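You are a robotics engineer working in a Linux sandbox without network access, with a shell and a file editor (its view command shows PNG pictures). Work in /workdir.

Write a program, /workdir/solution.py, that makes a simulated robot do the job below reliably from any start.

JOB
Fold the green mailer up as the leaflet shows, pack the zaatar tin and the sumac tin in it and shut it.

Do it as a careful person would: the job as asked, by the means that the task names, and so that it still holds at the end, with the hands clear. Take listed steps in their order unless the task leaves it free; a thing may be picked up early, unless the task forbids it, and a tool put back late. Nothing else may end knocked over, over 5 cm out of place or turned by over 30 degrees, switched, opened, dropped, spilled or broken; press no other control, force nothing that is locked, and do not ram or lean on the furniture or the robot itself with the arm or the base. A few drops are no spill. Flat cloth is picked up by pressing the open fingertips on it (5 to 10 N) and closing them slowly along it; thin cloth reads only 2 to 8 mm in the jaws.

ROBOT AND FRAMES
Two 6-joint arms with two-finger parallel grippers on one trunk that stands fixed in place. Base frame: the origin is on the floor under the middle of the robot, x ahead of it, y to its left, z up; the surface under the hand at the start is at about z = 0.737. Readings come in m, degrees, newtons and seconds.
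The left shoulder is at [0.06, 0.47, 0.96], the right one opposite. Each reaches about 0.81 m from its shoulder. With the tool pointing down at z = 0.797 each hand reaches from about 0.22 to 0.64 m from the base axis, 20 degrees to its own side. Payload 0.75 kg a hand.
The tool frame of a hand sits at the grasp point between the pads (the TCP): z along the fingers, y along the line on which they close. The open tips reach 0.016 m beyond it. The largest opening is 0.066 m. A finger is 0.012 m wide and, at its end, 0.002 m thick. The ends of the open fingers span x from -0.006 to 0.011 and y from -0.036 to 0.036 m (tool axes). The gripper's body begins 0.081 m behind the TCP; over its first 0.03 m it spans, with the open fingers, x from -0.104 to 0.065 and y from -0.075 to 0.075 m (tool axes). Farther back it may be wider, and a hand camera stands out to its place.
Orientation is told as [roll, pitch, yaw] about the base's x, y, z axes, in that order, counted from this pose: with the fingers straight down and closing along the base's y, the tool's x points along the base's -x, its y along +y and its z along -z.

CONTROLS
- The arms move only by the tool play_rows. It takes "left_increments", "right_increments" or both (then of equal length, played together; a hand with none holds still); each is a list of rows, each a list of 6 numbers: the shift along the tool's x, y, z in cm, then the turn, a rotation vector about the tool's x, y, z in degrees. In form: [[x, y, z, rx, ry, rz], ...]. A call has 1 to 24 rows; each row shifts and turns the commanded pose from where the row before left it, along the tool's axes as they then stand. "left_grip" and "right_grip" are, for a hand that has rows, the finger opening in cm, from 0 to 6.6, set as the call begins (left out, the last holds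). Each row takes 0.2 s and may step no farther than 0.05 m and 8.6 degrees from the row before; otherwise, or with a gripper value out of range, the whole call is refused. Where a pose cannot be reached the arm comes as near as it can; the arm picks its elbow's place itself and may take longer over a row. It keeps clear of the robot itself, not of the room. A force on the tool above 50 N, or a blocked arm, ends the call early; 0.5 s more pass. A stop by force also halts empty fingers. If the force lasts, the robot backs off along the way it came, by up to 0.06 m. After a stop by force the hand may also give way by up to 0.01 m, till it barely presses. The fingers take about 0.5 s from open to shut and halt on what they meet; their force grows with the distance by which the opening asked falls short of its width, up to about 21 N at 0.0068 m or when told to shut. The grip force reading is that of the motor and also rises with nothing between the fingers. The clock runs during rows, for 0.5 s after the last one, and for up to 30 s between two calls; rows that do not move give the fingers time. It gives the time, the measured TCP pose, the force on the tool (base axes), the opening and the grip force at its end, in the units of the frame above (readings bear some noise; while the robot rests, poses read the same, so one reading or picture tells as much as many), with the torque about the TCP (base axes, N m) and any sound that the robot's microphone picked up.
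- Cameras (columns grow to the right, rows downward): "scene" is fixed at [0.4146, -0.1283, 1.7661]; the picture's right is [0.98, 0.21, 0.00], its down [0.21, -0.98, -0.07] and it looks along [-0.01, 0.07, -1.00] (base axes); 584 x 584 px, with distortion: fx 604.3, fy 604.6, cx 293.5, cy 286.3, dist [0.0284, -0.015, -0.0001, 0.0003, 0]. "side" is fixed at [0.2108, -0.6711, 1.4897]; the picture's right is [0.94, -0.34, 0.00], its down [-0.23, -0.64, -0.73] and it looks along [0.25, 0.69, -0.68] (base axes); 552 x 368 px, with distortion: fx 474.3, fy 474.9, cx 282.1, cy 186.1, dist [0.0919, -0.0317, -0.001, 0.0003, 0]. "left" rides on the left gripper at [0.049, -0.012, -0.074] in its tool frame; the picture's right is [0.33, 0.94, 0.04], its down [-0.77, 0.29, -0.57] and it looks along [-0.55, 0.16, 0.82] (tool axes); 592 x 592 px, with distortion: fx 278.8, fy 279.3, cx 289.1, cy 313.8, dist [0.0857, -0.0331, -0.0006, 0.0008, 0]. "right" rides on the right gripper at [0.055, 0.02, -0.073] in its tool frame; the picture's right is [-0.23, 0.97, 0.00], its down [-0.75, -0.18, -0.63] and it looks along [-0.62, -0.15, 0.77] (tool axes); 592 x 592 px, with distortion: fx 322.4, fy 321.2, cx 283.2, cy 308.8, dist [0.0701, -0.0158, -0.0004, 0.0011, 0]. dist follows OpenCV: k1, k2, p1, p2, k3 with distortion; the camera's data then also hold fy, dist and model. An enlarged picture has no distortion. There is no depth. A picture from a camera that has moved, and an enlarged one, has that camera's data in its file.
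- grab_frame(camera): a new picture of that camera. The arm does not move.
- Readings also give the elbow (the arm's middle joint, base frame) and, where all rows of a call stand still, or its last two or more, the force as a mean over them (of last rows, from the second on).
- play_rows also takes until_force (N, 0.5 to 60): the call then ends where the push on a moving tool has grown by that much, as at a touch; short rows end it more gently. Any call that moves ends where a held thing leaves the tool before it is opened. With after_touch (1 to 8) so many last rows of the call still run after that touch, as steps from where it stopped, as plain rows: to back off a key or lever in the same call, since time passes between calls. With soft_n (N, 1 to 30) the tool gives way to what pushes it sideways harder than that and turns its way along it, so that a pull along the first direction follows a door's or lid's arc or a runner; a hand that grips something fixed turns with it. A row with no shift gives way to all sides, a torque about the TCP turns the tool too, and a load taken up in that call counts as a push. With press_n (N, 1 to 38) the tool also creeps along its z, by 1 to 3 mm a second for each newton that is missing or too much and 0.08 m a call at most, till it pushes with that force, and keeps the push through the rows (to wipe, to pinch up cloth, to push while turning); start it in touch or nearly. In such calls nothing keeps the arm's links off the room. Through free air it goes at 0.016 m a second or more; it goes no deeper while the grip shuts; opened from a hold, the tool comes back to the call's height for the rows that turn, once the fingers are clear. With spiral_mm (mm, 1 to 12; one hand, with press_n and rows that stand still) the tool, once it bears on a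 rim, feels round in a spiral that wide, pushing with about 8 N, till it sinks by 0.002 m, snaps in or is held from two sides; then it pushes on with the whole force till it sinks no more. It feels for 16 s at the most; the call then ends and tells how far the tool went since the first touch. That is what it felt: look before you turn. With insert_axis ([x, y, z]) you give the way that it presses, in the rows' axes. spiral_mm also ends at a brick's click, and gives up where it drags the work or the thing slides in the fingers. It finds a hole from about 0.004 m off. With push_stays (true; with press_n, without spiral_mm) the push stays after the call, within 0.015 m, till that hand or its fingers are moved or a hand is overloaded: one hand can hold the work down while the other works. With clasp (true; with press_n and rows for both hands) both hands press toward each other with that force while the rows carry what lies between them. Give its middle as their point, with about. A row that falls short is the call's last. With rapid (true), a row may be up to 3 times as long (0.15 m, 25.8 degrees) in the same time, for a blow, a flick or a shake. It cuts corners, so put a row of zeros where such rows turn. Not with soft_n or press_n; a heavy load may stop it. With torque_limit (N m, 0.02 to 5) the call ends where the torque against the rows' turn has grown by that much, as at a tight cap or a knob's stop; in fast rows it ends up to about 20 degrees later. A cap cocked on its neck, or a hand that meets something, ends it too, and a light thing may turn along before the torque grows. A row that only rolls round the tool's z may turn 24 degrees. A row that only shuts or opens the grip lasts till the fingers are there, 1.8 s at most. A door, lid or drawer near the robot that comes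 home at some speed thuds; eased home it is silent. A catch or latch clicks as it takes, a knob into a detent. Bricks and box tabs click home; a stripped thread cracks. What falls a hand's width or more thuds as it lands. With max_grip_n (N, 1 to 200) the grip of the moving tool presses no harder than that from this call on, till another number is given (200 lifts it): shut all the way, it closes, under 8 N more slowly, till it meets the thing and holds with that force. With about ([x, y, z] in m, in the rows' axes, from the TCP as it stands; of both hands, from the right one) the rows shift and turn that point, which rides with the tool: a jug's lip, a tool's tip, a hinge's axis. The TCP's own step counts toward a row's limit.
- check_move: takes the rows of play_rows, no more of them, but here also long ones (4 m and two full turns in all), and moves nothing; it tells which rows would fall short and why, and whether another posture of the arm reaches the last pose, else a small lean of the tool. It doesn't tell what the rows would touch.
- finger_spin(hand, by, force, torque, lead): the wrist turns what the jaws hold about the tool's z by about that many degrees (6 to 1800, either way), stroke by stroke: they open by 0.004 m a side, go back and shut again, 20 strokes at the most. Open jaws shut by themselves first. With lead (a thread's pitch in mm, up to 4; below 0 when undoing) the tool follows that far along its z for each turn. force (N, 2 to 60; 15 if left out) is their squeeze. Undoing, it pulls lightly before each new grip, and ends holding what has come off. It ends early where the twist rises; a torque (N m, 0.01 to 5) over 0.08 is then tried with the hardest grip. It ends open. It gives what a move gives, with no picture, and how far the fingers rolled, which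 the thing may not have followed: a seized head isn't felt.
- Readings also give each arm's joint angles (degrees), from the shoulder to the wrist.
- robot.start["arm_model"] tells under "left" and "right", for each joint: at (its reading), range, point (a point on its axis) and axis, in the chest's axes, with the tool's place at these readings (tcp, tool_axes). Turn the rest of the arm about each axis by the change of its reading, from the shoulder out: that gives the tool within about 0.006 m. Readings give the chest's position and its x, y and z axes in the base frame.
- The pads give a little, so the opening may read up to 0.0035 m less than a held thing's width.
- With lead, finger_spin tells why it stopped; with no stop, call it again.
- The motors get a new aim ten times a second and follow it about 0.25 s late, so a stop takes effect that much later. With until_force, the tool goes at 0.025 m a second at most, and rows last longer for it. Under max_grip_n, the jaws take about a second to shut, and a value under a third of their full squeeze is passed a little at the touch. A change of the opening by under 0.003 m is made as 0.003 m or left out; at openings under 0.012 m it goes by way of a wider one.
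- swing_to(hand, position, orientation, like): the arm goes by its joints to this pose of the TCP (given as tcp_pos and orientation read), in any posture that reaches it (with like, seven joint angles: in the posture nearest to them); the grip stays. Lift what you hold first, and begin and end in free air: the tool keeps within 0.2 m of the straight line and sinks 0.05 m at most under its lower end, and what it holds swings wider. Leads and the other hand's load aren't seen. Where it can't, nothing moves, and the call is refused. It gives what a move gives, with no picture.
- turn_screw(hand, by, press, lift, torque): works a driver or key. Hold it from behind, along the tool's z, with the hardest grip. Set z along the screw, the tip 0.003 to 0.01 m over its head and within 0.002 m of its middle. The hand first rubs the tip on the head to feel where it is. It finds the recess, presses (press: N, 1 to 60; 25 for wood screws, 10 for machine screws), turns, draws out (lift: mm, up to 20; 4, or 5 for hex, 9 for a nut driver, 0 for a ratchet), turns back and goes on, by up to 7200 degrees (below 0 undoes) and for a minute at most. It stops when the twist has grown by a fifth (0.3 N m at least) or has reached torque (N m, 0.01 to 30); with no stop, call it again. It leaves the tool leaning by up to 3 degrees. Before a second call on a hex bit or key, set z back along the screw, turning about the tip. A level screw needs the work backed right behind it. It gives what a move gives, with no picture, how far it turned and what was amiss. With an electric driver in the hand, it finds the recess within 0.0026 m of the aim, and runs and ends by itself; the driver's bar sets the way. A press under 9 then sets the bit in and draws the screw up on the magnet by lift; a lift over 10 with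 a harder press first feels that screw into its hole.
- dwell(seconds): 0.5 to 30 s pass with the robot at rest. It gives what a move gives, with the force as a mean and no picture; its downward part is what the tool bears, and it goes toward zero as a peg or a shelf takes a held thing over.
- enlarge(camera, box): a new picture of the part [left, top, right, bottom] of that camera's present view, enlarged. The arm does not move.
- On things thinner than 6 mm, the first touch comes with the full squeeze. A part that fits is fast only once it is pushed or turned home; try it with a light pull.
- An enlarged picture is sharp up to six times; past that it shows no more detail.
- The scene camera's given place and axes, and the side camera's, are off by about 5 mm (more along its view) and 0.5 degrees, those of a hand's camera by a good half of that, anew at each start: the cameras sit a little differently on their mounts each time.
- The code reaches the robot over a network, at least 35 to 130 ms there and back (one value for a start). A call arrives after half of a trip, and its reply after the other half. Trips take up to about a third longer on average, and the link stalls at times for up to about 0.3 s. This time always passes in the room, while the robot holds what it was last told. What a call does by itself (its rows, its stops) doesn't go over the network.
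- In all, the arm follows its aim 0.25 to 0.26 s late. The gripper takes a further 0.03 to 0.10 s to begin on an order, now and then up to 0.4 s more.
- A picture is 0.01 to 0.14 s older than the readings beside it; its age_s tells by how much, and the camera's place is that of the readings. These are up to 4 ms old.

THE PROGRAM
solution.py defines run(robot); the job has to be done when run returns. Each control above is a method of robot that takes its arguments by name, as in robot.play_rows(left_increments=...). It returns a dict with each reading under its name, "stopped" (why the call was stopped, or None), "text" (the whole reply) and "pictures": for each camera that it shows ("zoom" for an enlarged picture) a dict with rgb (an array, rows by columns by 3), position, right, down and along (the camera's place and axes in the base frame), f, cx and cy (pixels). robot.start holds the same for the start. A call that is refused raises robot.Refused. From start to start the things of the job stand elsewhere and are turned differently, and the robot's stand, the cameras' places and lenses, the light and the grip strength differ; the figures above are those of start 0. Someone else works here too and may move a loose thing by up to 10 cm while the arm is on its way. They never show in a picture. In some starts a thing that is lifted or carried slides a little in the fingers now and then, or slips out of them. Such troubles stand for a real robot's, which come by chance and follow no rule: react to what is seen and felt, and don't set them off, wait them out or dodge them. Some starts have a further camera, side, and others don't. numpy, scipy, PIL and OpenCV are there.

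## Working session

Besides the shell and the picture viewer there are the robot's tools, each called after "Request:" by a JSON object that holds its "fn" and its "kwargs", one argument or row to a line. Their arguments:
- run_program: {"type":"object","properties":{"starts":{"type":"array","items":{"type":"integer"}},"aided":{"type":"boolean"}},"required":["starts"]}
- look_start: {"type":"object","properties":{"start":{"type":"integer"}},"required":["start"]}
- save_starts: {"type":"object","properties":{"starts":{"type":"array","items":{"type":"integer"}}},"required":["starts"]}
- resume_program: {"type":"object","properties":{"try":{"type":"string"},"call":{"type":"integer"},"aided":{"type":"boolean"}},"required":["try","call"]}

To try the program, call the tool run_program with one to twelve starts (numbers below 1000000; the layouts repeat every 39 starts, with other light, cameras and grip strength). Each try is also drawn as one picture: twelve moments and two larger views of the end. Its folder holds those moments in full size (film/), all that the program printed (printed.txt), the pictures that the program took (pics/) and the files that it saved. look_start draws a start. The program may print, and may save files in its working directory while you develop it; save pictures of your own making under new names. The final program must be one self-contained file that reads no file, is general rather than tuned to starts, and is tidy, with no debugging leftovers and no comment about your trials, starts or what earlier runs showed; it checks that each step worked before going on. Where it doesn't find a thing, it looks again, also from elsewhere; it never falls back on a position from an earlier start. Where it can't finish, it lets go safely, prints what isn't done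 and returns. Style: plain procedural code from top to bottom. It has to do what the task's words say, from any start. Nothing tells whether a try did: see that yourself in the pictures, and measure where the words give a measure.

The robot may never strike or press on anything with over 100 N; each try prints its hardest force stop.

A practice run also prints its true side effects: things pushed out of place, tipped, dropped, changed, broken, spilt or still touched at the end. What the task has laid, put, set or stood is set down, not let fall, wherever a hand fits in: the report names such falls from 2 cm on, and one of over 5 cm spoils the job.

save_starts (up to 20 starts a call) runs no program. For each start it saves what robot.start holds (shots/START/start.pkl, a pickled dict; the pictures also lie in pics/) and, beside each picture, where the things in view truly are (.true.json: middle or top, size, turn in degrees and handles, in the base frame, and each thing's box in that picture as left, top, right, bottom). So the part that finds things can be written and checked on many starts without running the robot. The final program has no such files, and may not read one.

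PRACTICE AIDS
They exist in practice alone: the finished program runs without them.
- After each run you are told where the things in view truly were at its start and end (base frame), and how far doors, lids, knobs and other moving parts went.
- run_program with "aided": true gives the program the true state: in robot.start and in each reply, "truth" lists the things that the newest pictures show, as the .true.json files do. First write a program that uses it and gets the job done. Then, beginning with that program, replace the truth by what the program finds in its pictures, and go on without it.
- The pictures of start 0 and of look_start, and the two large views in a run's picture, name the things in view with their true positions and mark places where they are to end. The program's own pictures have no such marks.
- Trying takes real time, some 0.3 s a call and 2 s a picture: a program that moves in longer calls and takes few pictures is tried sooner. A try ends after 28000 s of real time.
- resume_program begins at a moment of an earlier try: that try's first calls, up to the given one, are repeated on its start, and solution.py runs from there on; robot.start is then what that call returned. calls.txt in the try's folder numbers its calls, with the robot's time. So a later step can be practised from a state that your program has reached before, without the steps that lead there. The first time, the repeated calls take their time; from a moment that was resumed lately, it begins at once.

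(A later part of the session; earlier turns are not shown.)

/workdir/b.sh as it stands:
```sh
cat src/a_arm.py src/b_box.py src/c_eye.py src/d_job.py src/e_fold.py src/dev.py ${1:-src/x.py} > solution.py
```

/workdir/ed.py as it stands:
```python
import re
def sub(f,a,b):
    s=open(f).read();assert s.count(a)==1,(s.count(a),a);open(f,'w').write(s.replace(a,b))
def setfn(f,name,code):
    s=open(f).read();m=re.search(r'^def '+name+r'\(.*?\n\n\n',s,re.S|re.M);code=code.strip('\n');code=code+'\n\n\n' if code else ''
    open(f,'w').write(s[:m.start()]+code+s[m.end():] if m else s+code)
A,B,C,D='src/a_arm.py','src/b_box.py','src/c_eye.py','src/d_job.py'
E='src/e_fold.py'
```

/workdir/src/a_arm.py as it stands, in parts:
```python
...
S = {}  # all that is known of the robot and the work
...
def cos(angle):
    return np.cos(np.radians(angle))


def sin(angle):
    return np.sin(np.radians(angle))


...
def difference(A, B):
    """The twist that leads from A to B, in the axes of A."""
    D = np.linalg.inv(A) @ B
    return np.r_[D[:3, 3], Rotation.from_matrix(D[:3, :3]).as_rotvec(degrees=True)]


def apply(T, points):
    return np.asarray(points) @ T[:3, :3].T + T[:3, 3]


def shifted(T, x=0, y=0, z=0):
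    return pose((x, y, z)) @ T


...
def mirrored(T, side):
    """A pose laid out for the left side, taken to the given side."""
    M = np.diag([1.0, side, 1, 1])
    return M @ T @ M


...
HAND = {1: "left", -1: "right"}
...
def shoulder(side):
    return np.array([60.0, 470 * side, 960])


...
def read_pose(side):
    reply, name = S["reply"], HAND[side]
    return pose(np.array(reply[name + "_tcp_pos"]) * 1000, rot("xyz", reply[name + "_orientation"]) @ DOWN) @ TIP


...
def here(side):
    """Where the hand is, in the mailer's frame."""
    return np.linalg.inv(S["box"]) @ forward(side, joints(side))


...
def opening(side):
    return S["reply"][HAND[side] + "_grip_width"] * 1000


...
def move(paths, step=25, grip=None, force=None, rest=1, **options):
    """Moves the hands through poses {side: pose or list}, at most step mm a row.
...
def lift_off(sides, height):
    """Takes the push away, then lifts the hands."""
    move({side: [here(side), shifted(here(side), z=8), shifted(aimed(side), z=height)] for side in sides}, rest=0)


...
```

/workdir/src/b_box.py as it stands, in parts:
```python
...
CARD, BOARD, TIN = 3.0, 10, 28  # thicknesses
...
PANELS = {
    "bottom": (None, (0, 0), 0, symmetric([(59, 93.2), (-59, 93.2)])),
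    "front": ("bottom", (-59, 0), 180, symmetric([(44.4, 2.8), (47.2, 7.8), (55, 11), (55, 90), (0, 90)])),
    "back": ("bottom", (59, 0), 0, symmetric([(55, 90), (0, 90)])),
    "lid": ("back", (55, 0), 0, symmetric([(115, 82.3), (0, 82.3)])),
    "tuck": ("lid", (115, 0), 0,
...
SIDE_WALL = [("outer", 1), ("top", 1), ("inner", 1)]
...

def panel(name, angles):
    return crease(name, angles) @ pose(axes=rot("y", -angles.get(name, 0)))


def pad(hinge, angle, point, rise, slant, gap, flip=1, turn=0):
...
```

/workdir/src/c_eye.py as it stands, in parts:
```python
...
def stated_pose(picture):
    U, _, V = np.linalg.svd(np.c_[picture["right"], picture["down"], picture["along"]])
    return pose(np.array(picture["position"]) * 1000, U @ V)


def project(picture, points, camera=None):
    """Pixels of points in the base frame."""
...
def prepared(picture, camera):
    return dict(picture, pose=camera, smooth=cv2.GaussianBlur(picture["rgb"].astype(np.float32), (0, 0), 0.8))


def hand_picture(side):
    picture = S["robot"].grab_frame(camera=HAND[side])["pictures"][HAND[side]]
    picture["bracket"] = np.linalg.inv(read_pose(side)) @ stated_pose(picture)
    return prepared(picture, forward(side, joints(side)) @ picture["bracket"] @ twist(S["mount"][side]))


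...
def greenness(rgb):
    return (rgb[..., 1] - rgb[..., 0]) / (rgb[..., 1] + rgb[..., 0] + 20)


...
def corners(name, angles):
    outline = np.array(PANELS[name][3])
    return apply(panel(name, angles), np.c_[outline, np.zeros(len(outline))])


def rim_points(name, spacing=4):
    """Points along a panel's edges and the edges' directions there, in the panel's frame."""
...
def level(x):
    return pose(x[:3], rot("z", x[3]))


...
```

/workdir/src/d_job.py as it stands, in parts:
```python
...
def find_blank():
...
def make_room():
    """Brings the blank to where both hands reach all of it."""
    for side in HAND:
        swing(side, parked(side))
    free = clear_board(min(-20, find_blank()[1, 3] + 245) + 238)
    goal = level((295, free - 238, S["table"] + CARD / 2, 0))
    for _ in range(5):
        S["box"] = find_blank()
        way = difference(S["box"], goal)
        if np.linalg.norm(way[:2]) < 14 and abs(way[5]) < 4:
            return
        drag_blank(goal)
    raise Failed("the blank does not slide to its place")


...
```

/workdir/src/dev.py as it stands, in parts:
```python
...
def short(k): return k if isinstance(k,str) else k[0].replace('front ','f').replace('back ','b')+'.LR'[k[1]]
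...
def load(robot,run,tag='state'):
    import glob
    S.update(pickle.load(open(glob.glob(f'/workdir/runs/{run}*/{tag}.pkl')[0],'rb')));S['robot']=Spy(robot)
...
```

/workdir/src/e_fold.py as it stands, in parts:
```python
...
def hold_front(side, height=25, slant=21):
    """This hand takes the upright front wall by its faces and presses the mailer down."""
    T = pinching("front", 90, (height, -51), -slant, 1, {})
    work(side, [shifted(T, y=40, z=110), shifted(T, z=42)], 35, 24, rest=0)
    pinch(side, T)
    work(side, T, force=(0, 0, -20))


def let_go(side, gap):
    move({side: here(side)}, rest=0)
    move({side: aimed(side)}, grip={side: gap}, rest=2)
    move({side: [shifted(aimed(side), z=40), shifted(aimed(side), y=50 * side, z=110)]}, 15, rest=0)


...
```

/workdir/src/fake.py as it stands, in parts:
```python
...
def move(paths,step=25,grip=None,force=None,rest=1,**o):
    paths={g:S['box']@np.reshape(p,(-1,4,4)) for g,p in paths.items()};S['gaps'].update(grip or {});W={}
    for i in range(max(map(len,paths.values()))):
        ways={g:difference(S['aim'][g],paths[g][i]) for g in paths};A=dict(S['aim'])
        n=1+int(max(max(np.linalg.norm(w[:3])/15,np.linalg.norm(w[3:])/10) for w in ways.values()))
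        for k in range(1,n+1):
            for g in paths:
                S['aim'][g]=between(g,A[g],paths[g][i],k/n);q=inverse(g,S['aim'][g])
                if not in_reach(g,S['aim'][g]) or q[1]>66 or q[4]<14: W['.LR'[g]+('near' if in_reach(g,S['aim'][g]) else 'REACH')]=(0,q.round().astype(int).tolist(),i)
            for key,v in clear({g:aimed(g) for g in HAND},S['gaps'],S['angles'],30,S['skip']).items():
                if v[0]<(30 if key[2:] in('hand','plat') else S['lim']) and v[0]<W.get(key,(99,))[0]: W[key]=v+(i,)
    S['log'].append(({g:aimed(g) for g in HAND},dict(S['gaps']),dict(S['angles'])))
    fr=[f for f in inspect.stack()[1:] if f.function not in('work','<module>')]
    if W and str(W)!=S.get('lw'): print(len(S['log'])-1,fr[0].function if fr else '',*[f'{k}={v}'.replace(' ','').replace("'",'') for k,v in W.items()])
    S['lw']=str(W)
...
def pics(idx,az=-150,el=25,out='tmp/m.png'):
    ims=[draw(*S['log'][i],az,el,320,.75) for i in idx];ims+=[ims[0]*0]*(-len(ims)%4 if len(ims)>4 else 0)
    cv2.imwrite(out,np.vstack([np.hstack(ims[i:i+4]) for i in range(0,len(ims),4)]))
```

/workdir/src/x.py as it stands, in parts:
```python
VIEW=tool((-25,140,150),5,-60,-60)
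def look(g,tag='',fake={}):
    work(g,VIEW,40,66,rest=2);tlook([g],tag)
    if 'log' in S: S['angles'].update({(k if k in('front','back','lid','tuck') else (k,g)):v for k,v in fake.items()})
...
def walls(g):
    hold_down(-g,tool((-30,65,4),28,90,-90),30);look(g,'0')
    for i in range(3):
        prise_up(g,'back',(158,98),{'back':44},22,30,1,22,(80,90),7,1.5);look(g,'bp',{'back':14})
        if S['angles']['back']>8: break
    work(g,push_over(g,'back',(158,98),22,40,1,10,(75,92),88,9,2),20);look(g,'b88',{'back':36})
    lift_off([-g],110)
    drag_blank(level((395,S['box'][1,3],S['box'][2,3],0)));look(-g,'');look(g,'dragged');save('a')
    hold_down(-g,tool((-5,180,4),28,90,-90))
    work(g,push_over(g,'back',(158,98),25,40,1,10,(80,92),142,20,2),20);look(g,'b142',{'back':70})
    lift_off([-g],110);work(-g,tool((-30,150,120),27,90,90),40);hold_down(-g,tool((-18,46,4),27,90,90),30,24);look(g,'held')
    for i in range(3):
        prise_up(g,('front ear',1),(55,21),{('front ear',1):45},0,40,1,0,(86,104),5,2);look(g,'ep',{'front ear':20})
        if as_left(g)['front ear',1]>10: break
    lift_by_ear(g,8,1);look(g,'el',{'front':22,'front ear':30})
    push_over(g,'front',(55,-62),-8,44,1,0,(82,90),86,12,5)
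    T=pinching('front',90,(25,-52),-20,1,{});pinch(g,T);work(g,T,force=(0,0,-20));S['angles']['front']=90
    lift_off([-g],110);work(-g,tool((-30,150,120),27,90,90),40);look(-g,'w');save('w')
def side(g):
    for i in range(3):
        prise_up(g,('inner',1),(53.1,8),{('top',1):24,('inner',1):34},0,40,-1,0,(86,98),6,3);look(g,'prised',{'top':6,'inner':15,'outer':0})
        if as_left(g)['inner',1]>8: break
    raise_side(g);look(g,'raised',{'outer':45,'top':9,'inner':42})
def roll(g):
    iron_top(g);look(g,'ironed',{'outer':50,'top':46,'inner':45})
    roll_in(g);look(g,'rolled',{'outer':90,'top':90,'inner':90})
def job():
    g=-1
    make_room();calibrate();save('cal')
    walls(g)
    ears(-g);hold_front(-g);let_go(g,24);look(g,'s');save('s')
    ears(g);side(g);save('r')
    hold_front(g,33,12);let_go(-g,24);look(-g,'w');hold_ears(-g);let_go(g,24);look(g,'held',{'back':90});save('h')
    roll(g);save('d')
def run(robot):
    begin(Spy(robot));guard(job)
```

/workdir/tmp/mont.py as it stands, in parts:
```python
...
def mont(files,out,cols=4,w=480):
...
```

```bash
cd /workdir && cat > tmp/t7.py <<'E'
exec(open('src/fake.py').read());exec(open('src/x.py').read())
def tlook(*a):pass
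save=snap=zshow=tlook
S['box']=level((393,-35,742,-2))
S['angles']={'front':90,'back':90,**{(n,g):88 for n in('front ear','back ear') for g in HAND},**{(n,-1):90 for n in('outer','top','inner')}}
S['skip']=['front']+[(n,1) for n,_ in SIDE_WALL]
for g in HAND: S['aim'][g]=S['box']@mirrored(VIEW,g)
hold_front(-1);side(1);roll(1)
pics([4,7,16,28,30,34,37,40])
E
python tmp/t7.py
```

```text
1 pinch R:outerR=(7,f+,0) R:topR=(2,f+,0) R:innerR=(2,f+,0) R:fearR=(7,f+,0)
2 pinch R:outerR=(7,f+,0) R:topR=(2,f+,0) R:innerR=(2,f+,0) R:fearR=(6,f+,0)
7 follow R:outerR=(7,f+,0) R:topR=(2,f+,0) R:innerR=(2,f+,0) R:fearR=(6,f+,0) L:wingL=(0,cam,11)
8 follow L:wingL=(0,cam,0) R:outerR=(7,f+,0) R:topR=(2,f+,0) R:innerR=(2,f+,0) R:fearR=(6,f+,0)
9 prise_up R:outerR=(7,f+,0) R:topR=(2,f+,0) R:innerR=(2,f+,0) R:fearR=(6,f+,0)
14 raise_side R:outerR=(7,f+,0) R:topR=(2,f+,0) R:innerR=(2,f+,0) R:fearR=(6,f+,0) R:hand=(8,cam,19)
15 raise_side R:outerR=(7,f+,0) R:topR=(2,f+,0) R:innerR=(2,f+,0) R:fearR=(6,f+,0) R:hand=(8,cam,0)
16 look R:outerR=(7,f+,0) R:topR=(2,f+,0) R:innerR=(2,f+,0) R:fearR=(6,f+,0)
20 iron_top L:wingL=(7,rail,0) R:outerR=(7,f+,0) R:topR=(2,f+,0) R:innerR=(2,f+,0) R:fearR=(6,f+,0)
21 iron_top L:wingL=(6,rail,0) R:outerR=(7,f+,0) R:topR=(2,f+,0) R:innerR=(2,f+,0) R:fearR=(6,f+,0)
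23 iron_top R:outerR=(7,f+,0) R:topR=(2,f+,0) R:innerR=(2,f+,0) R:fearR=(6,f+,0)
26 roll_in R:outerR=(7,f+,0) R:topR=(2,f+,0) R:innerR=(2,f+,0) R:fearR=(6,f+,0) R:hand=(19,cam,9)
27 roll_in R:outerR=(7,f+,0) R:topR=(2,f+,0) R:innerR=(2,f+,0) R:fearR=(6,f+,0) R:hand=(16,cam,0)
28 roll_in L:fearL=(3,tf-,0) R:outerR=(7,f+,0) R:topR=(2,f+,0) R:innerR=(2,f+,0) R:fearR=(6,f+,0) R:hand=(8,cam,0)
30 roll_in L:fearL=(3,tf-,0) R:outerR=(7,f+,0) R:topR=(2,f+,0) R:innerR=(2,f+,0) R:fearR=(6,f+,0) R:hand=(12,cam,0)
31 roll_in L:fearL=(3,f-,0) R:outerR=(7,f+,0) R:topR=(2,f+,0) R:innerR=(2,f+,0) R:fearR=(6,f+,0) R:hand=(16,cam,0)
32 roll_in L:fearL=(3,f-,0) R:outerR=(7,f+,0) R:topR=(2,f+,0) R:innerR=(2,f+,0) R:fearR=(6,f+,0) R:hand=(20,cam,0)
33 roll_in L:fearL=(0,tf-,0) R:outerR=(7,f+,0) R:topR=(2,f+,0) R:innerR=(2,f+,0) R:fearR=(6,f+,0) R:hand=(22,cam,0)
34 roll_in L:fearL=(0,f-,0) R:outerR=(7,f+,0) R:topR=(2,f+,0) R:innerR=(2,f+,0) R:fearR=(6,f+,0) R:hand=(22,cam,0)
38 roll_in R:outerR=(7,f+,0) R:topR=(2,f+,0) R:innerR=(2,f+,0) R:fearR=(6,f+,0) R:hand=(22,cam,0)
40 roll_in R:outerR=(7,f+,0) R:topR=(2,f+,0) R:innerR=(2,f+,0) R:fearR=(6,f+,0) R:hand=(27,cam,0)
41 roll_in R:outerR=(7,f+,0) R:topR=(2,f+,0) R:innerR=(2,f+,0) R:fearR=(6,f+,0) R:hand=(23,cam,0)
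43 look R:outerR=(7,f+,0) R:topR=(2,f+,0) R:innerR=(2,f+,0) R:fearR=(6,f+,0)
```

View /workdir/tmp/m.png

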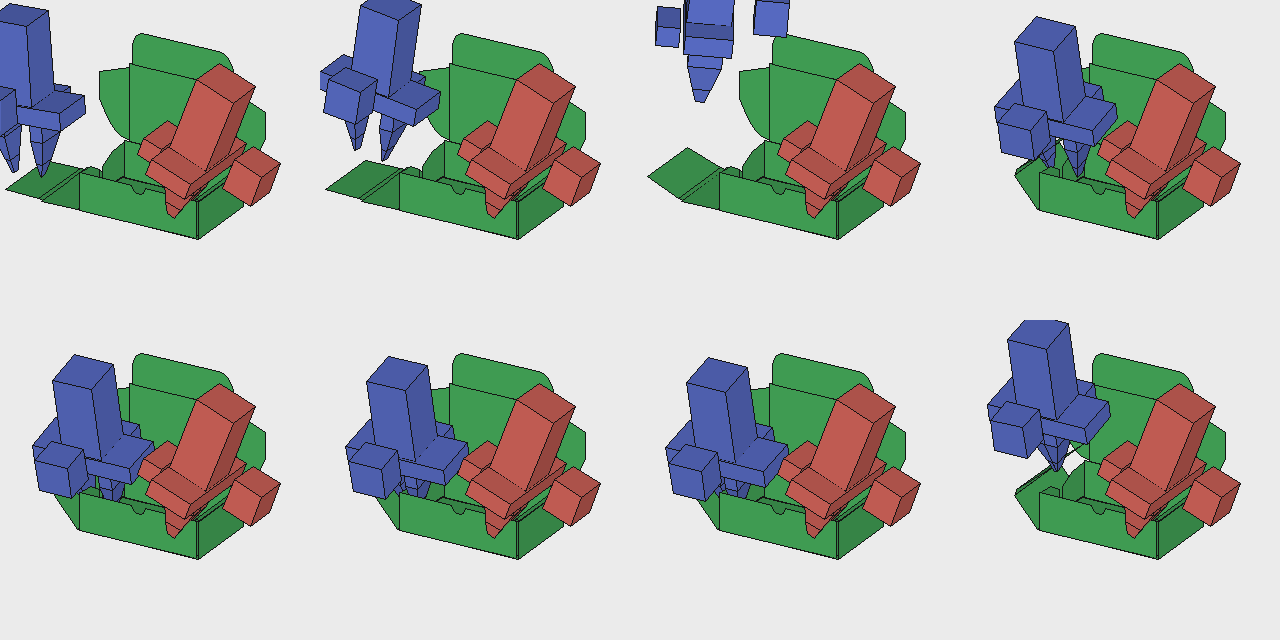

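```bash
cd /workdir && cat > tmp/e.py <<'E'
from ed import *
X='src/x.py'
sub(X,'(53.1,8)','(53.1,16)')
sub(X,"level((395,S['box'][1,3],S['box'][2,3],0))","level((394,S['box'][1,3],S['box'][2,3],-1))")
sub(X,"    roll(g);save('d')\n","    roll(g);save('d')\n    lift_off([-g],100);look(-g,'off');hold_front(g,30,21);look(-g,'h2');side(-g);save('r2');roll(-g);let_go(g,24);look(g,'end');save('box')\n")
sub(D,'min(-20, find_blank()','min(-35, find_blank()')
sub('src/fake.py',"if v[0]<(30","if (key[0] in ['.LR'[g] for g in paths] or 'hand' in key) and v[0]<(30")
E
PYTHONPATH=. python tmp/e.py; sh b.sh
```

```text
(no output)
```

Request:
{"fn": "run_program", "kwargs": {
  "starts": [33,8],
  "aided": true
}}

```text
start 33: the program ran to its end; ended at 103 s after 117 calls; force stops 1, the hardest at 50 N; side effects: tin board was pushed out of place; parcel left inner is still touched; picture: runs/060_start33/film.png
truly, at the start (base frame, m): green mailer middle [0.305, -0.34, 0.747], turned -100.0 degrees; zaatar tin middle [0.368, 0.038, 0.771], turned 174.0 degrees; green mailer inside top [0.309, -0.341, 0.748], turned -100.0 degrees; sumac tin middle [0.367, -0.05, 0.771], turned -137.0 degrees; narrow beech board middle [0.377, -0.019, 0.751], turned 164.0 degrees; green mailer left inner wall middle [0.337, -0.161, 0.747], turned to 0.0 degrees (shut 90.0, open 0.0); green mailer left wall top middle [0.332, -0.191, 0.747], turned to 0.0 degrees (shut 90.0, open 0.0); green mailer left front ear middle [0.241, -0.211, 0.747], turned to -0.0 degrees (shut 90.0, open 0.0); green mailer left outer wall middle [0.326, -0.221, 0.747], turned to -0.0 degrees (shut 90.0, open 0.0); green mailer right outer wall middle [0.284, -0.459, 0.747],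 turned to -0.0 degrees (shut 90.0, open 0.0); green mailer right wall top middle [0.278, -0.49, 0.747], turned to 0.0 degrees (shut 90.0, open 0.0); green mailer right back ear middle [0.368, -0.469, 0.747], turned to 0.0 degrees (shut 90.0, open 0.0); green mailer right inner wall middle [0.273, -0.519, 0.747], turned to 0.0 degrees (shut 90.0, open 0.0); green mailer right front ear middle [0.201, -0.439, 0.747], turned to -0.0 degrees (shut 90.0, open 0.0); green mailer left back ear middle [0.409, -0.241, 0.747], turned to 0.0 degrees (shut 90.0, open 0.0); green mailer back wall middle [0.39, -0.355, 0.747], turned to -0.0 degrees (shut 90.0, open 0.0)
truly, at the end (base frame, m): green mailer middle [0.3, -0.118, 0.747], turned -89.0 degrees; zaatar tin middle [0.356, 0.325, 0.771], turned 177.0 degrees; green mailer inside top [0.304, -0.118, 0.748], turned -89.0 degrees; sumac tin middle [0.358, 0.24, 0.771], turned -133.0 degrees; green mailer left inner wall middle [0.299, 0.064, 0.747], turned to 0.1 degrees (shut 90.0, open 0.0); green mailer right wall top middle [0.302, -0.27, 0.747], turned to 0.4 degrees (shut 90.0, open 0.0); green mailer right outer wall middle [0.302, -0.239, 0.747], turned to 0.0 degrees (shut 90.0, open 0.0); green mailer left wall top middle [0.299, 0.034, 0.747], turned to -0.0 degrees (shut 90.0, open 0.0); green mailer right inner wall middle [0.302, -0.3, 0.747], turned to 0.1 degrees (shut 90.0, open 0.0); green mailer left outer wall middle [0.299, 0.003, 0.747], turned to -0.0 degrees (shut 90.0, open 0.0); green mailer right front ear middle [0.216, -0.235, 0.747], turned to 0.0 degrees (shut 90.0, open 0.0); green mailer right back ear middle [0.387, -0.233, 0.747], turned to 0.2 degrees (shut 90.0, open 0.0); green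 mailer left front ear middle [0.214, -0.003, 0.747], turned to 0.0 degrees (shut 90.0, open 0.0); green mailer left back ear middle [0.385, -0.001, 0.747], turned to 0.1 degrees (shut 90.0, open 0.0); green mailer front wall middle [0.214, -0.119, 0.747], turned to 0.0 degrees (shut 90.0, open 0.0); green mailer back wall middle [0.387, -0.117, 0.747], turned to -0.0 degrees (shut 90.0, open 0.0)
truly, parts that move: green mailer left inner wall turns from 90 (shut) to 0 (open) degrees: 0 at the start, 0 to 0.1 on the way, 0.1 at the end; green mailer left wall top turns from 90 (shut) to 0 (open) degrees: 0 at the start, -0.1 to 0 on the way, -0 at the end; green mailer left front ear turns from 90 (shut) to 0 (open) degrees: -0 at the start, -0 to -0 on the way, 0 at the end; green mailer left outer wall turns from 90 (shut) to 0 (open) degrees: -0 at the start, -0 to -0 on the way, -0 at the end; green mailer right outer wall turns from 90 (shut) to 0 (open) degrees: -0 at the start, -0.1 to -0 on the way, 0 at the end; green mailer right wall top turns from 90 (shut) to 0 (open) degrees: 0 at the start, 0 to 1.2 on the way, 0.4 at the end; green mailer right back ear turns from 90 (shut) to 0 (open) degrees: 0 at the start, 0 to 0.2 on the way, 0.2 at the end; green mailer right inner wall turns from 90 (shut) to 0 (open) degrees: 0 at the start, 0 to 0.1 on the way, 0.1 at the end
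blank [ 305.8 -334.1] -10 0.67
board [381.8 -14.8] 74 [215. 108.] 0.84
table [747.6 745.8 745.7 745.6] True
board [370.5 278.6] 76 [214. 107.] 0.85
blank [ 305.  -334.3] -10 0.67
blank [ 299.7 -185. ] -5 0.71
STOP Le[-2,2,1]F[-1,0,2] Re[7,-13,1]F[1,1,0] box[-5,67,0,6,0] stops so far: 1, the hardest at 50 N stopped in row 5 (right hand): the force on the tool passed its limit at 50 N (the readings are from after the stop); the commanded pose is now the measured one
EXC Failed('stopped in row 5 (right hand): the force on the tool passed its limit at 50 N (the readings are from after the stop); the commanded pose is now the measured one') job:1107 make_room:764 drag_blank:749 press_and_slide:674 slide:288 move:252 play:215

start 8: the program ran to its end; ended at 697 s after 643 calls; force stops 0; side effects: tin board was pushed out of place; parcel front is still touched; picture: runs/060_start8/film.png
truly, at the start (base frame, m): green mailer middle [0.246, -0.161, 0.747], turned -105.0 degrees; zaatar tin middle [0.456, 0.115, 0.771], turned 176.0 degrees; green mailer inside top [0.25, -0.162, 0.749], turned -105.0 degrees; sumac tin middle [0.376, 0.161, 0.771], turned 93.0 degrees; green mailer right lid wing middle [0.386, -0.305, 0.747], turned to 0.0 degrees (shut 90.0, open 0.0); narrow beech board middle [0.403, 0.137, 0.751], turned -122.0 degrees; green mailer lid middle [0.411, -0.206, 0.747], turned to -0.0 degrees (shut 90.0, open 0.0); green mailer tuck flap middle [0.49, -0.227, 0.747], turned to -0.0 degrees (shut 90.0, open 0.0); green mailer right back ear middle [0.298, -0.296, 0.747], turned to 0.0 degrees (shut 90.0, open 0.0); green mailer back wall middle [0.33, -0.184, 0.747], turned to -0.0 degrees (shut 90.0, open 0.0); green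 mailer left inner wall middle [0.293, 0.014, 0.747], turned to 0.0 degrees (shut 90.0, open 0.0); green mailer left wall top middle [0.285, -0.015, 0.747], turned to 0.0 degrees (shut 90.0, open 0.0); green mailer left lid wing middle [0.439, -0.108, 0.747], turned to 0.0 degrees (shut 90.0, open 0.0); green mailer left outer wall middle [0.277, -0.045, 0.747], turned to -0.0 degrees (shut 90.0, open 0.0); green mailer right outer wall middle [0.214, -0.278, 0.747], turned to -0.0 degrees (shut 90.0, open 0.0); green mailer right wall top middle [0.206, -0.308, 0.747], turned to 0.0 degrees (shut 90.0, open 0.0)
truly, at the end (base frame, m): green mailer middle [0.391, -0.077, 0.747], turned -89.0 degrees; zaatar tin middle [0.445, 0.32, 0.771], turned -170.0 degrees; green mailer inside top [0.395, -0.077, 0.749], turned -89.0 degrees; sumac tin middle [0.356, 0.345, 0.771], turned 107.0 degrees; green mailer front wall middle [0.314, -0.078, 0.768], turned to 49.6 degrees (shut 90.0, open 0.0); green mailer right front ear middle [0.335, -0.176, 0.783], turned to 71.5 degrees (shut 90.0, open 0.0); green mailer left front ear middle [0.334, 0.013, 0.784], turned to 89.1 degrees (shut 90.0, open 0.0); green mailer right outer wall middle [0.392, -0.192, 0.764], turned to 37.3 degrees (shut 90.0, open 0.0); green mailer left back ear middle [0.438, 0.016, 0.783], turned to 84.3 degrees (shut 90.0, open 0.0); green mailer right inner wall middle [0.392, -0.203, 0.813], turned to 5.0 degrees (shut 90.0, open 0.0); green mailer right wall top middle [0.392, -0.213, 0.784], turned to 68.1 degrees (shut 90.0, open 0.0); green mailer right back ear middle [0.439, -0.169, 0.783], turned to 85.0 degrees (shut 90.0, open 0.0); green mailer left outer wall middle [0.39, 0.044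, 0.748], turned to 0.8 degrees (shut 90.0, open 0.0); green mailer back wall middle [0.462, -0.076, 0.772], turned to 63.0 degrees (shut 90.0, open 0.0); green mailer left lid wing middle [0.5, 0.026, 0.849], turned to 1.4 degrees (shut 90.0, open 0.0); green mailer left wall top middle [0.389, 0.075, 0.748], turned to 0.0 degrees (shut 90.0, open 0.0)
truly, parts that move: green mailer right lid wing turns from 90 (shut) to 0 (open) degrees: 0 at the start, 0 to 6.6 on the way, 1.3 at the end; green mailer lid turns from 90 (shut) to 0 (open) degrees: -0 at the start, -0.2 to 14 on the way, 0.2 at the end; green mailer tuck flap turns from 90 (shut) to 0 (open) degrees: -0 at the start, -0 to -0 on the way, -0 at the end; green mailer right back ear turns from 90 (shut) to 0 (open) degrees: 0 at the start, -1.3 to 163.9 on the way, 85 at the end; green mailer back wall turns from 90 (shut) to 0 (open) degrees: -0 at the start, -0 to 91.5 on the way, 63 at the end; green mailer left inner wall turns from 90 (shut) to 0 (open) degrees: 0 at the start, 0 to 0.9 on the way, 0 at the end; green mailer left wall top turns from 90 (shut) to 0 (open) degrees: 0 at the start, -0.3 to 0.4 on the way, 0 at the end; green mailer left lid wing turns from 90 (shut) to 0 (open) degrees: 0 at the start, -0.8 to 1.5 on the way, 1.4 at the end
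blank [ 248.4 -159.4] -15 0.81
board [400.3 125.6] -32 [209. 115.] 1.0
table [750.  747.7 747.6 747.5] True
board [390.  320.2] -16 [202. 111.] 1.0
blank [ 247.3 -158.8] -15 0.8
blank [296.7 -40.8] -1 0.89
cal 0.3599776672446909 100 {1: array([ 0.2,  0.8, -0.4,  1.6,  1.2,  0.7]), -1: array([-0.5,  0.2, -0.3,  1.9, -0.3,  1.8])} {1: array([-0.5, -0.2,  0.9, -0.2,  0.2,  0.2]), -1: array([-1.1,  1.1,  6.6, -0. , -0.2, -0.1])}
saved cal t 156.8
LOOK 0 ([0, 0, 0], 0)
LOOK bp back=10 ([-1, 0, 0], 0)
LOOK b88 back=35 ([-1, 0, -1], 0)
LOOK  back=32 ([0, 1, 0], 0)
LOOK dragged ([0, 0, 0], 0)
saved a t 222.1
LOOK b142 back=66 ([-3, 2, 0], 0)
LOOK held ([-1, 0, -1], 0)
LOOK ep fearR=18 ([0, 1, 0], 0)
LOOK el front=20 fearR=33 ([0, 0, 0], 0)
LOOK w front=87 ([0, 0, 0], 0)
saved w t 339.9
LOOK b1 bearL=32 ([0, 0, 1], 0)
LOOK b2 back=52 bearL=84 ([0, -1, -1], 0)
LOOK f fearL=89 ([0, 0, 0], 0)
LOOK s ([1, -2, 0], 0)
saved s t 414.0
LOOK b1 back=63 bearR=36 ([0, 0, 0], 0)
LOOK b2 back=52 bearR=85 ([2, 2, 1], 0)
LOOK f fearR=91 ([0, 0, 0], 0)
LOOK prised topR=3 innerR=20 ([0, 0, 0], 0)
LOOK raised back=56 outerR=46 topR=5 innerR=31 ([1, 0, -1], 0)
saved r t 512.3
LOOK w ([0, 1, 1], 0)
LOOK held front=89 back=90 fearL=92 bearL=96 bearR=87 ([-1, 0, 0], 0)
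saved h t 558.2
LOOK ironed outerR=84 topR=50 innerR=40 fearR=89 bearR=89 ([0, 0, 0], 0)
LOOK rolled front=91 back=92 fearL=101 bearL=108 outerR=44 topR=68 innerR=5 fearR=88 bearR=87 ([1, 8, 2], 0)
saved d t 595.3
LOOK off back=66 fearL=90 bearL=85 outerR=38 fearR=91 bearR=85 ([1, -2, -1], 0)
LOOK h2 front=52 fearR=71 ([0, 0, 0], 0)
LOOK prised front=50 back=65 ([-1, -13, 0], 0)
LOOK prised back=64 ([-1, -15, 1], 0)
LOOK prised ([0, -15, 1], 0)
EXC Failed('left hand would fall short: row 22, 23, 24 (row 22: the arm would meet the other arm; short by 0.004 m and 0.0 degrees; no clear posture reaches the last pose from here; it does with the tool  job:1113 side:1101 raise_side:937 work:298 move:252 play:202
```

```bash
cd /workdir
cat > tmp/e.py <<'E'
from ed import *
setfn(A,'slide','''
def slide(paths, newtons):
    """Draws what lies under the pressing fingertips along these paths, and makes up for what it trails."""
    force = {}
    for side, path in paths.items():
        way = (path[-1] - path[0])[:3, 3]
        # An arm that stretches digs in if it meets more friction than it is led for, one that pulls if it meets less.
        stretches = way @ (path[0][:3, 3] - apply(np.linalg.inv(S["box"]), shoulder(side))) > 0
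        force[side] = ((0.6 if stretches else 0.3) * way / (np.linalg.norm(way) + 2) - (0, 0, 1)) * newtons
    move(paths, 10, force=force)
    if len(paths) == 1:
        move({side: shifted(path[-1], *(path[-1] - here(side))[:2, 3])}, 5, force=force)
''')
E
PYTHONPATH=. python tmp/e.py; cat > tmp/lk.py <<'E'
exec(open('src/dry.py').read())
import glob
def lk(run,n):
    d=pickle.load(open(glob.glob(f'runs/{run}*/look{n:02d}.pkl')[0],'rb'));d['pics']=[prepared(p,p['pose']) for p in d['pics']];return d
def over(p,box,ang,lines=1):
    im=np.ascontiguousarray(p['rgb'][...,::-1])
    if lines:
        for n in PANELS: cv2.polylines(im,[(project(p,apply(box,corners(n,ang)))*16).clip(-5e4,5e4).round().astype('i')],1,(0,0,255),1,cv2.LINE_AA,4)
    return im
E
cat > tmp/t8.py <<'E'
exec(open('tmp/lk.py').read())
ims=[]
for n in (8,13,19,22):
    d=lk('060_start8',n);print(d['tag'],[p['rgb'].shape for p in d['pics']]);ims+=[over(p,d['box'],d['angles'],0) for p in d['pics']]
mont(ims[::2]+ims[1::2],'tmp/m.png',4,480)
E
python tmp/t8.py
```

```text
ep [(592, 592, 3), (584, 584, 3)]
f [(592, 592, 3), (584, 584, 3)]
raised [(592, 592, 3), (584, 584, 3)]
ironed [(592, 592, 3), (584, 584, 3)]
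```

View /workdir/tmp/m.png

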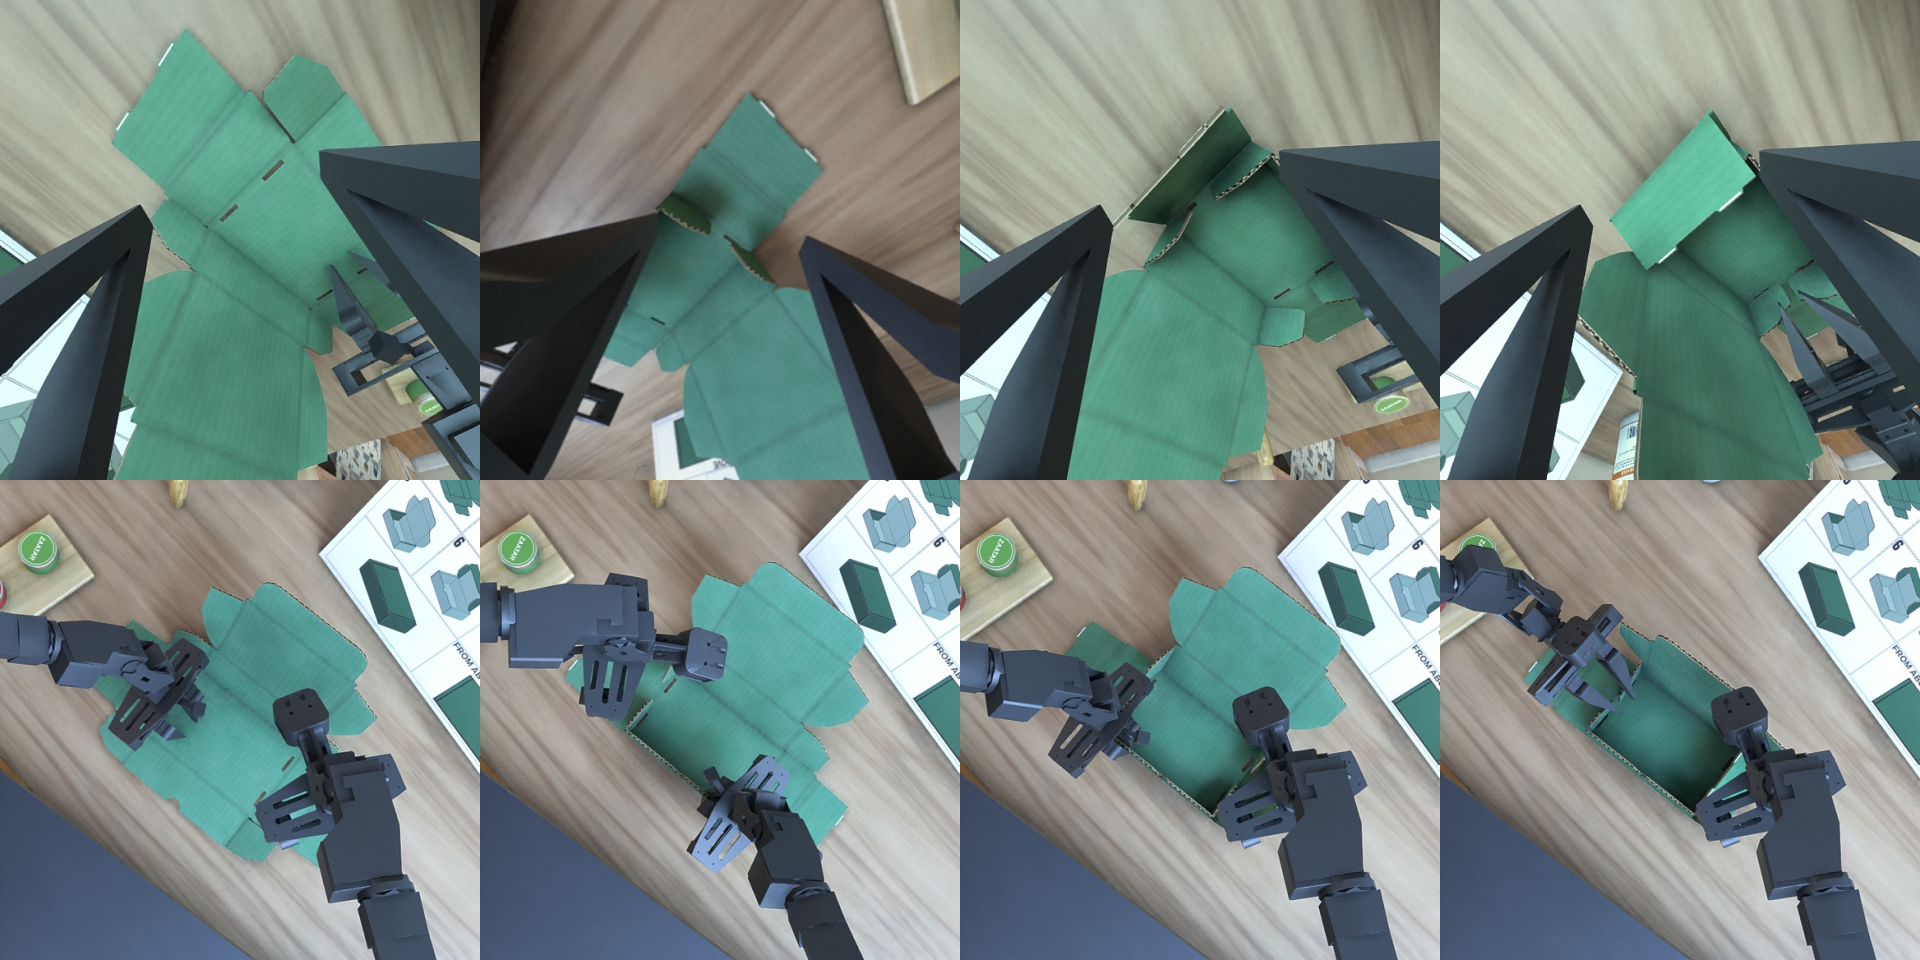

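```bash
cd /workdir && cat > tmp/e.py <<'E'
from ed import *
setfn(B,'crease','''
def panels(angles):
    """The frames of all panels in the mailer's frame, with the creases at these angles."""
    frames = {None: np.eye(4)}
    for name, (parent, (x, y), turn, _) in PANELS.items():
        c, s, C, Z = cos(turn), sin(turn), cos(angles.get(name, 0)), sin(angles.get(name, 0))
        frames[name] = frames[parent] @ [[c * C, -s, -c * Z, x], [s * C, c, -s * Z, y], [Z, 0, C, 0], [0, 0, 0, 1]]
    return frames


def crease(name, angles):
    """The frame of a panel as it would lie unfolded."""
    return panel(name, {**angles, name: 0})
''')
setfn(B,'panel','''
def panel(name, angles):
    return panels(angles)[name]
''')
setfn(C,'hands_mask','''
def hands_mask(picture):
    """Marks where the fingers and the other hand may hide things."""
    mask = np.zeros(picture["rgb"].shape[:2], np.uint8)
    for side in HAND:
        gap = opening(side) / 2
        # Each part tapers from one section (x from, x to, y from, y to, z) to another.
        parts = [((-8, 8, g * (gap - 2), g * (gap + 4), 2), (-28, 26, g * (gap - 2), g * (gap + 24), -66)) for g in HAND]
        parts += [((-8, 8, -gap - 24, gap + 24, -62), (-38, 34, -78, 78, -88))]
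        if side != picture.get("side"):
            parts += [((-38, 34, -78, 78, -84), (-38, 34, -78, 78, -116)), ((-110, 68, -34, 34, -76), (-110, 68, -34, 34, -150)),
                      ((-40, 40, -40, 40, -110), (-40, 40, -40, 40, -250))]
        for part in parts:
            points = [(x, y, cut[4]) for cut in np.linspace(*part, 12) for x in cut[:2] for y in cut[2:4]]
            points = apply(S["box"] @ here(side), points)
            points = points[apply(np.linalg.inv(picture["pose"]), points)[:, 2] > 8]
            if len(points):
                cv2.fillConvexPoly(mask, cv2.convexHull(project(picture, points).round().astype(np.int32)), 1)
    return mask


def card_evidence(picture):
    """For each pixel: 1 where it shows the green face of the card, -1 where not, 0 where that is unknown."""
    green, free = greenness(picture["smooth"]), hands_mask(picture) == 0
    card, rest = np.median(np.r_[green[free & (green > 0.11)], 0.2]), np.median(np.r_[green[free & (green < 0.08)], 0])
    return (np.clip((green - 0.55 * card - 0.2 * rest) / (0.3 * card), -1, 1) * free).astype(np.float32)


def card_model():
    """Points along the cut edges, with their panels and directions, and a raster of each panel."""
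    frames, rasters = panels({}), np.zeros((len(PANELS), 256, 256), np.uint8)
    for raster, name in zip(rasters, PANELS):
        cv2.fillPoly(raster, [np.round(np.add(PANELS[name][3], 128)).astype(np.int32)], 1)
    rims = []
    for i, name in enumerate(PANELS):
        for point, direction in zip(*rim_points(name)):
            joined = [other for other in PANELS if name in (other, PANELS[other][0])]
            if all(abs(apply(np.linalg.inv(frames[other]) @ frames[name], point)[0]) > 0.5 for other in joined):
                rims.append((i, (*point, 1), direction))
    return *map(np.array, zip(*rims)), rasters


def agreement(picture, box, angles):
    """How well the mailer, placed and folded so, explains a picture: green on its faces, none on its cut edges."""
    owner, points, directions, rasters = S["model"]
    frames = box @ np.array([*panels(angles).values()][1:])
    covered = np.zeros(picture["card"].shape, np.uint8)
    for T, (*_, outline) in zip(frames, PANELS.values()):
        pixels = project(picture, apply(T, [(x, y, z) for x, y in outline for z in (-1.2, 1.2)]))
        cv2.fillConvexPoly(covered, cv2.convexHull((np.clip(pixels, -3000, 3000) * 16).astype(np.int32)), 1, shift=4)

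    points = (frames[owner] @ points[..., None])[:, :3, 0]
    outward = np.cross((frames[owner, :3, :3] @ directions[..., None])[..., 0], frames[owner, :3, 2])
    eye = picture["pose"][:3, 3]
    depth = np.maximum((points - eye) @ picture["pose"][:3, 2], 60)
    area = 4.2 * CARD * ((eye - points) * outward).sum(1) * picture["f"] ** 2 / depth**3
    points, area = (points + outward * 0.5)[area > 0], area[area > 0]
    local = (np.vstack([eye, points]) - frames[:, None, :3, 3]) @ frames[:, :3, :3]
    part = local[:, :1, 2] / (local[:, :1, 2] - local[:, 1:, 2] + 1e-9)
    hit = np.clip(local[:, :1] + (local[:, 1:] - local[:, :1]) * part[..., None] + 128.5, 0, 255).astype(int)
    hidden = (rasters[np.arange(len(frames))[:, None], hit[..., 1], hit[..., 0]] & (part > 0) & (part < 0.985)).any(0)
    on_edges = map_coordinates(picture["card"], project(picture, points[~hidden]).T[::-1], order=1) @ area[~hidden]
    return cv2.mean(picture["card"], covered)[0] * cv2.countNonZero(covered) - on_edges


def fit_mailer(pictures, loose):
    """Fits the mailer's place and all its creases to the pictures; the loose creases may stand anywhere."""
    names = list(PANELS)[1:]
    known = np.array([S["angles"].get(name, 0) for name in names])
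    first = 3 + 2 * len(pictures)
    cost = np.r_[3, 3, 5, [25] * (first - 3), [0.7 if name in loose else 12 for name in names]]
    moves = dict(zip([*range(first), *names], np.eye(len(cost))))

    def state(x):
        return S["box"] @ level((x[0], x[1], 0, x[2])), dict(zip(names, known + x[first:]))

    def score(x):
        box, angles = state(x)
        slips = x[3:first].reshape(-1, 2)
        return sum(agreement(picture, shifted(box, *picture["pose"][:3, :2] @ slip), angles)
                   for picture, slip in zip(pictures, slips)) - cost @ abs(x) - 25 * (slips**2).sum()

    def climb(x, ways, steps):
        best = score(x)
        for step in steps:
            for way in ways:
                for sign in (step, -step):
                    while (value := score(x + sign * way)) > best:
                        x, best = x + sign * way, value
        return x

    paired = [moves[PANELS[name][0]] - moves[name] for name in names if PANELS[name][2] == 0 and name != "back"]
    paired += [moves["outer", g] - moves["inner", g] for g in HAND]
    x = climb(np.zeros(len(cost)), [moves[i] for i in range(3)], (3, 1))
    for _ in range(2):
        for name in loose:
            now = state(x)[1][name]
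            bends = [moves["inner", name[1]] * a for a in range(-60, 61, 20)] if name[0] == "outer" else [0]
            x = max([x] + [x + moves[name] * (a - now) + bend for a in range(0, 118, 3 + len(bends) // 2) for bend in bends], key=score)
    S["box"], S["angles"] = state(climb(x, [*moves.values(), *paired], (2, 1, 1, 0.5, 0.3)))
''')
sub(C,'''    picture["bracket"] = np.linalg.inv(read_pose(side)) @ stated_pose(picture)''','''    picture.update(side=side, bracket=np.linalg.inv(read_pose(side)) @ stated_pose(picture))''')
E
PYTHONPATH=. python tmp/e.py; cat > tmp/t8.py <<'E'
exec(open('tmp/lk.py').read())
import time
S['model']=card_model();ims=[];prev={}
for n in range(1,26):
    d=lk('060_start8',n);here=lambda g:d['hands'][g];opening=lambda g:d['gaps'][g]
    p=d['pics'][0];S['box']=d['box'];p['side']=min(HAND,key=lambda g:np.linalg.norm((S['box']@here(g)-p['pose'])[:3,3]));p['card']=card_evidence(p)
    loose=[k for k,v in d['angles'].items() if abs(v-prev.get(k,0))>6];S['angles']=dict(prev);S['box']=d['box']@level((3,-3,0,1));t=time.time()
    fit_mailer([p],loose);prev=d['angles']
    print(n,d['tag'],difference(d['box'],S['box'])[[0,1,5]],*[f'{short(k)}={v:.0f}/{prev.get(k,0):.0f}' for k,v in S['angles'].items() if abs(v-prev.get(k,0))>2 or k in loose],round(time.time()-t))
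    if n in(8,13,19,22): ims+=[over(p,S['box'],S['angles']),cv2.cvtColor((p['card']*127+128).astype('u1'),8)]
mont(ims[::2]+ims[1::2],'tmp/m.png',4,400)
E
python tmp/t8.py
```

```text
1 0 [-2.1  0.9  0.5] front=-3/0 0
2 bp [-4.1  0.9  0. ] front=-6/0 back=11/10 0
3 b88 [-3.1  0.9  1. ] front=-7/0 back=37/35 0
4  [2.4 0.5 0.7] back=35/32 outerR=-2/0 0
5 dragged [-2.1  0.9  0.5] front=-3/0 0
6 b142 [-4.  -0.4  0.5] front=-8/0 back=64/66 0
7 held [-2.1  0.9  0.7] front=-5/0 0
8 ep [-2.1 -0.1  1. ] fearR=21/18 0
9 el [-3.  -0.6  1. ] front=29/20 fearR=29/33 1
10 w [ 3. -1.  1.] front=88/87 0
11 b1 [ 6.  -0.9  1. ] back=69/65 bearL=33/32 0
12 b2 [ 4. -1.  1.] back=69/52 bearL=82/84 1
13 f [ 3.  -1.   0.7] fearL=87/89 0
14 s [-5.1  0.9  0.7] front=91/88 0
15 b1 [-5.1  0.9  1. ] front=91/88 back=62/63 bearR=36/36 1
16 b2 [-4.  -0.9  1. ] back=44/52 bearR=85/85 1
17 f [-5.  -1.1  1. ] fearR=93/91 1
18 prised [-5.1 -0.1  0.7] back=44/52 topR=-0/3 innerR=20/20 1
19 raised [ 6.8 64.6 -4. ] back=-12/56 lid=18/0 outerR=31/46 innerR=-21/31 wingR=-14/1 1
20 w [4.9 0.  1. ] outerL=-3/0 0
21 held [-0.6 -0.1  0. ] back=90/90 fearL=89/92 bearL=78/96 topR=1/5 innerR=35/31 1
22 ironed [ 0.9  4.5 -0.5] outerR=48/84 topR=4/50 innerR=100/40 bearR=87/89 wingR=4/1 1
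23 rolled [ -7.4 -37.2   4. ] back=96/92 fearL=91/101 bearL=10/108 outerR=81/44 topR=50/68 innerR=40/5 bearR=89/87 1
24 off [ 5. -1.  1.] back=69/66 fearL=92/90 bearL=84/85 wingL=-1/2 outerR=44/38 fearR=88/91 1
25 h2 [ 5.  -1.   0.5] front=49/52 fearL=87/89 fearR=91/71 1
```

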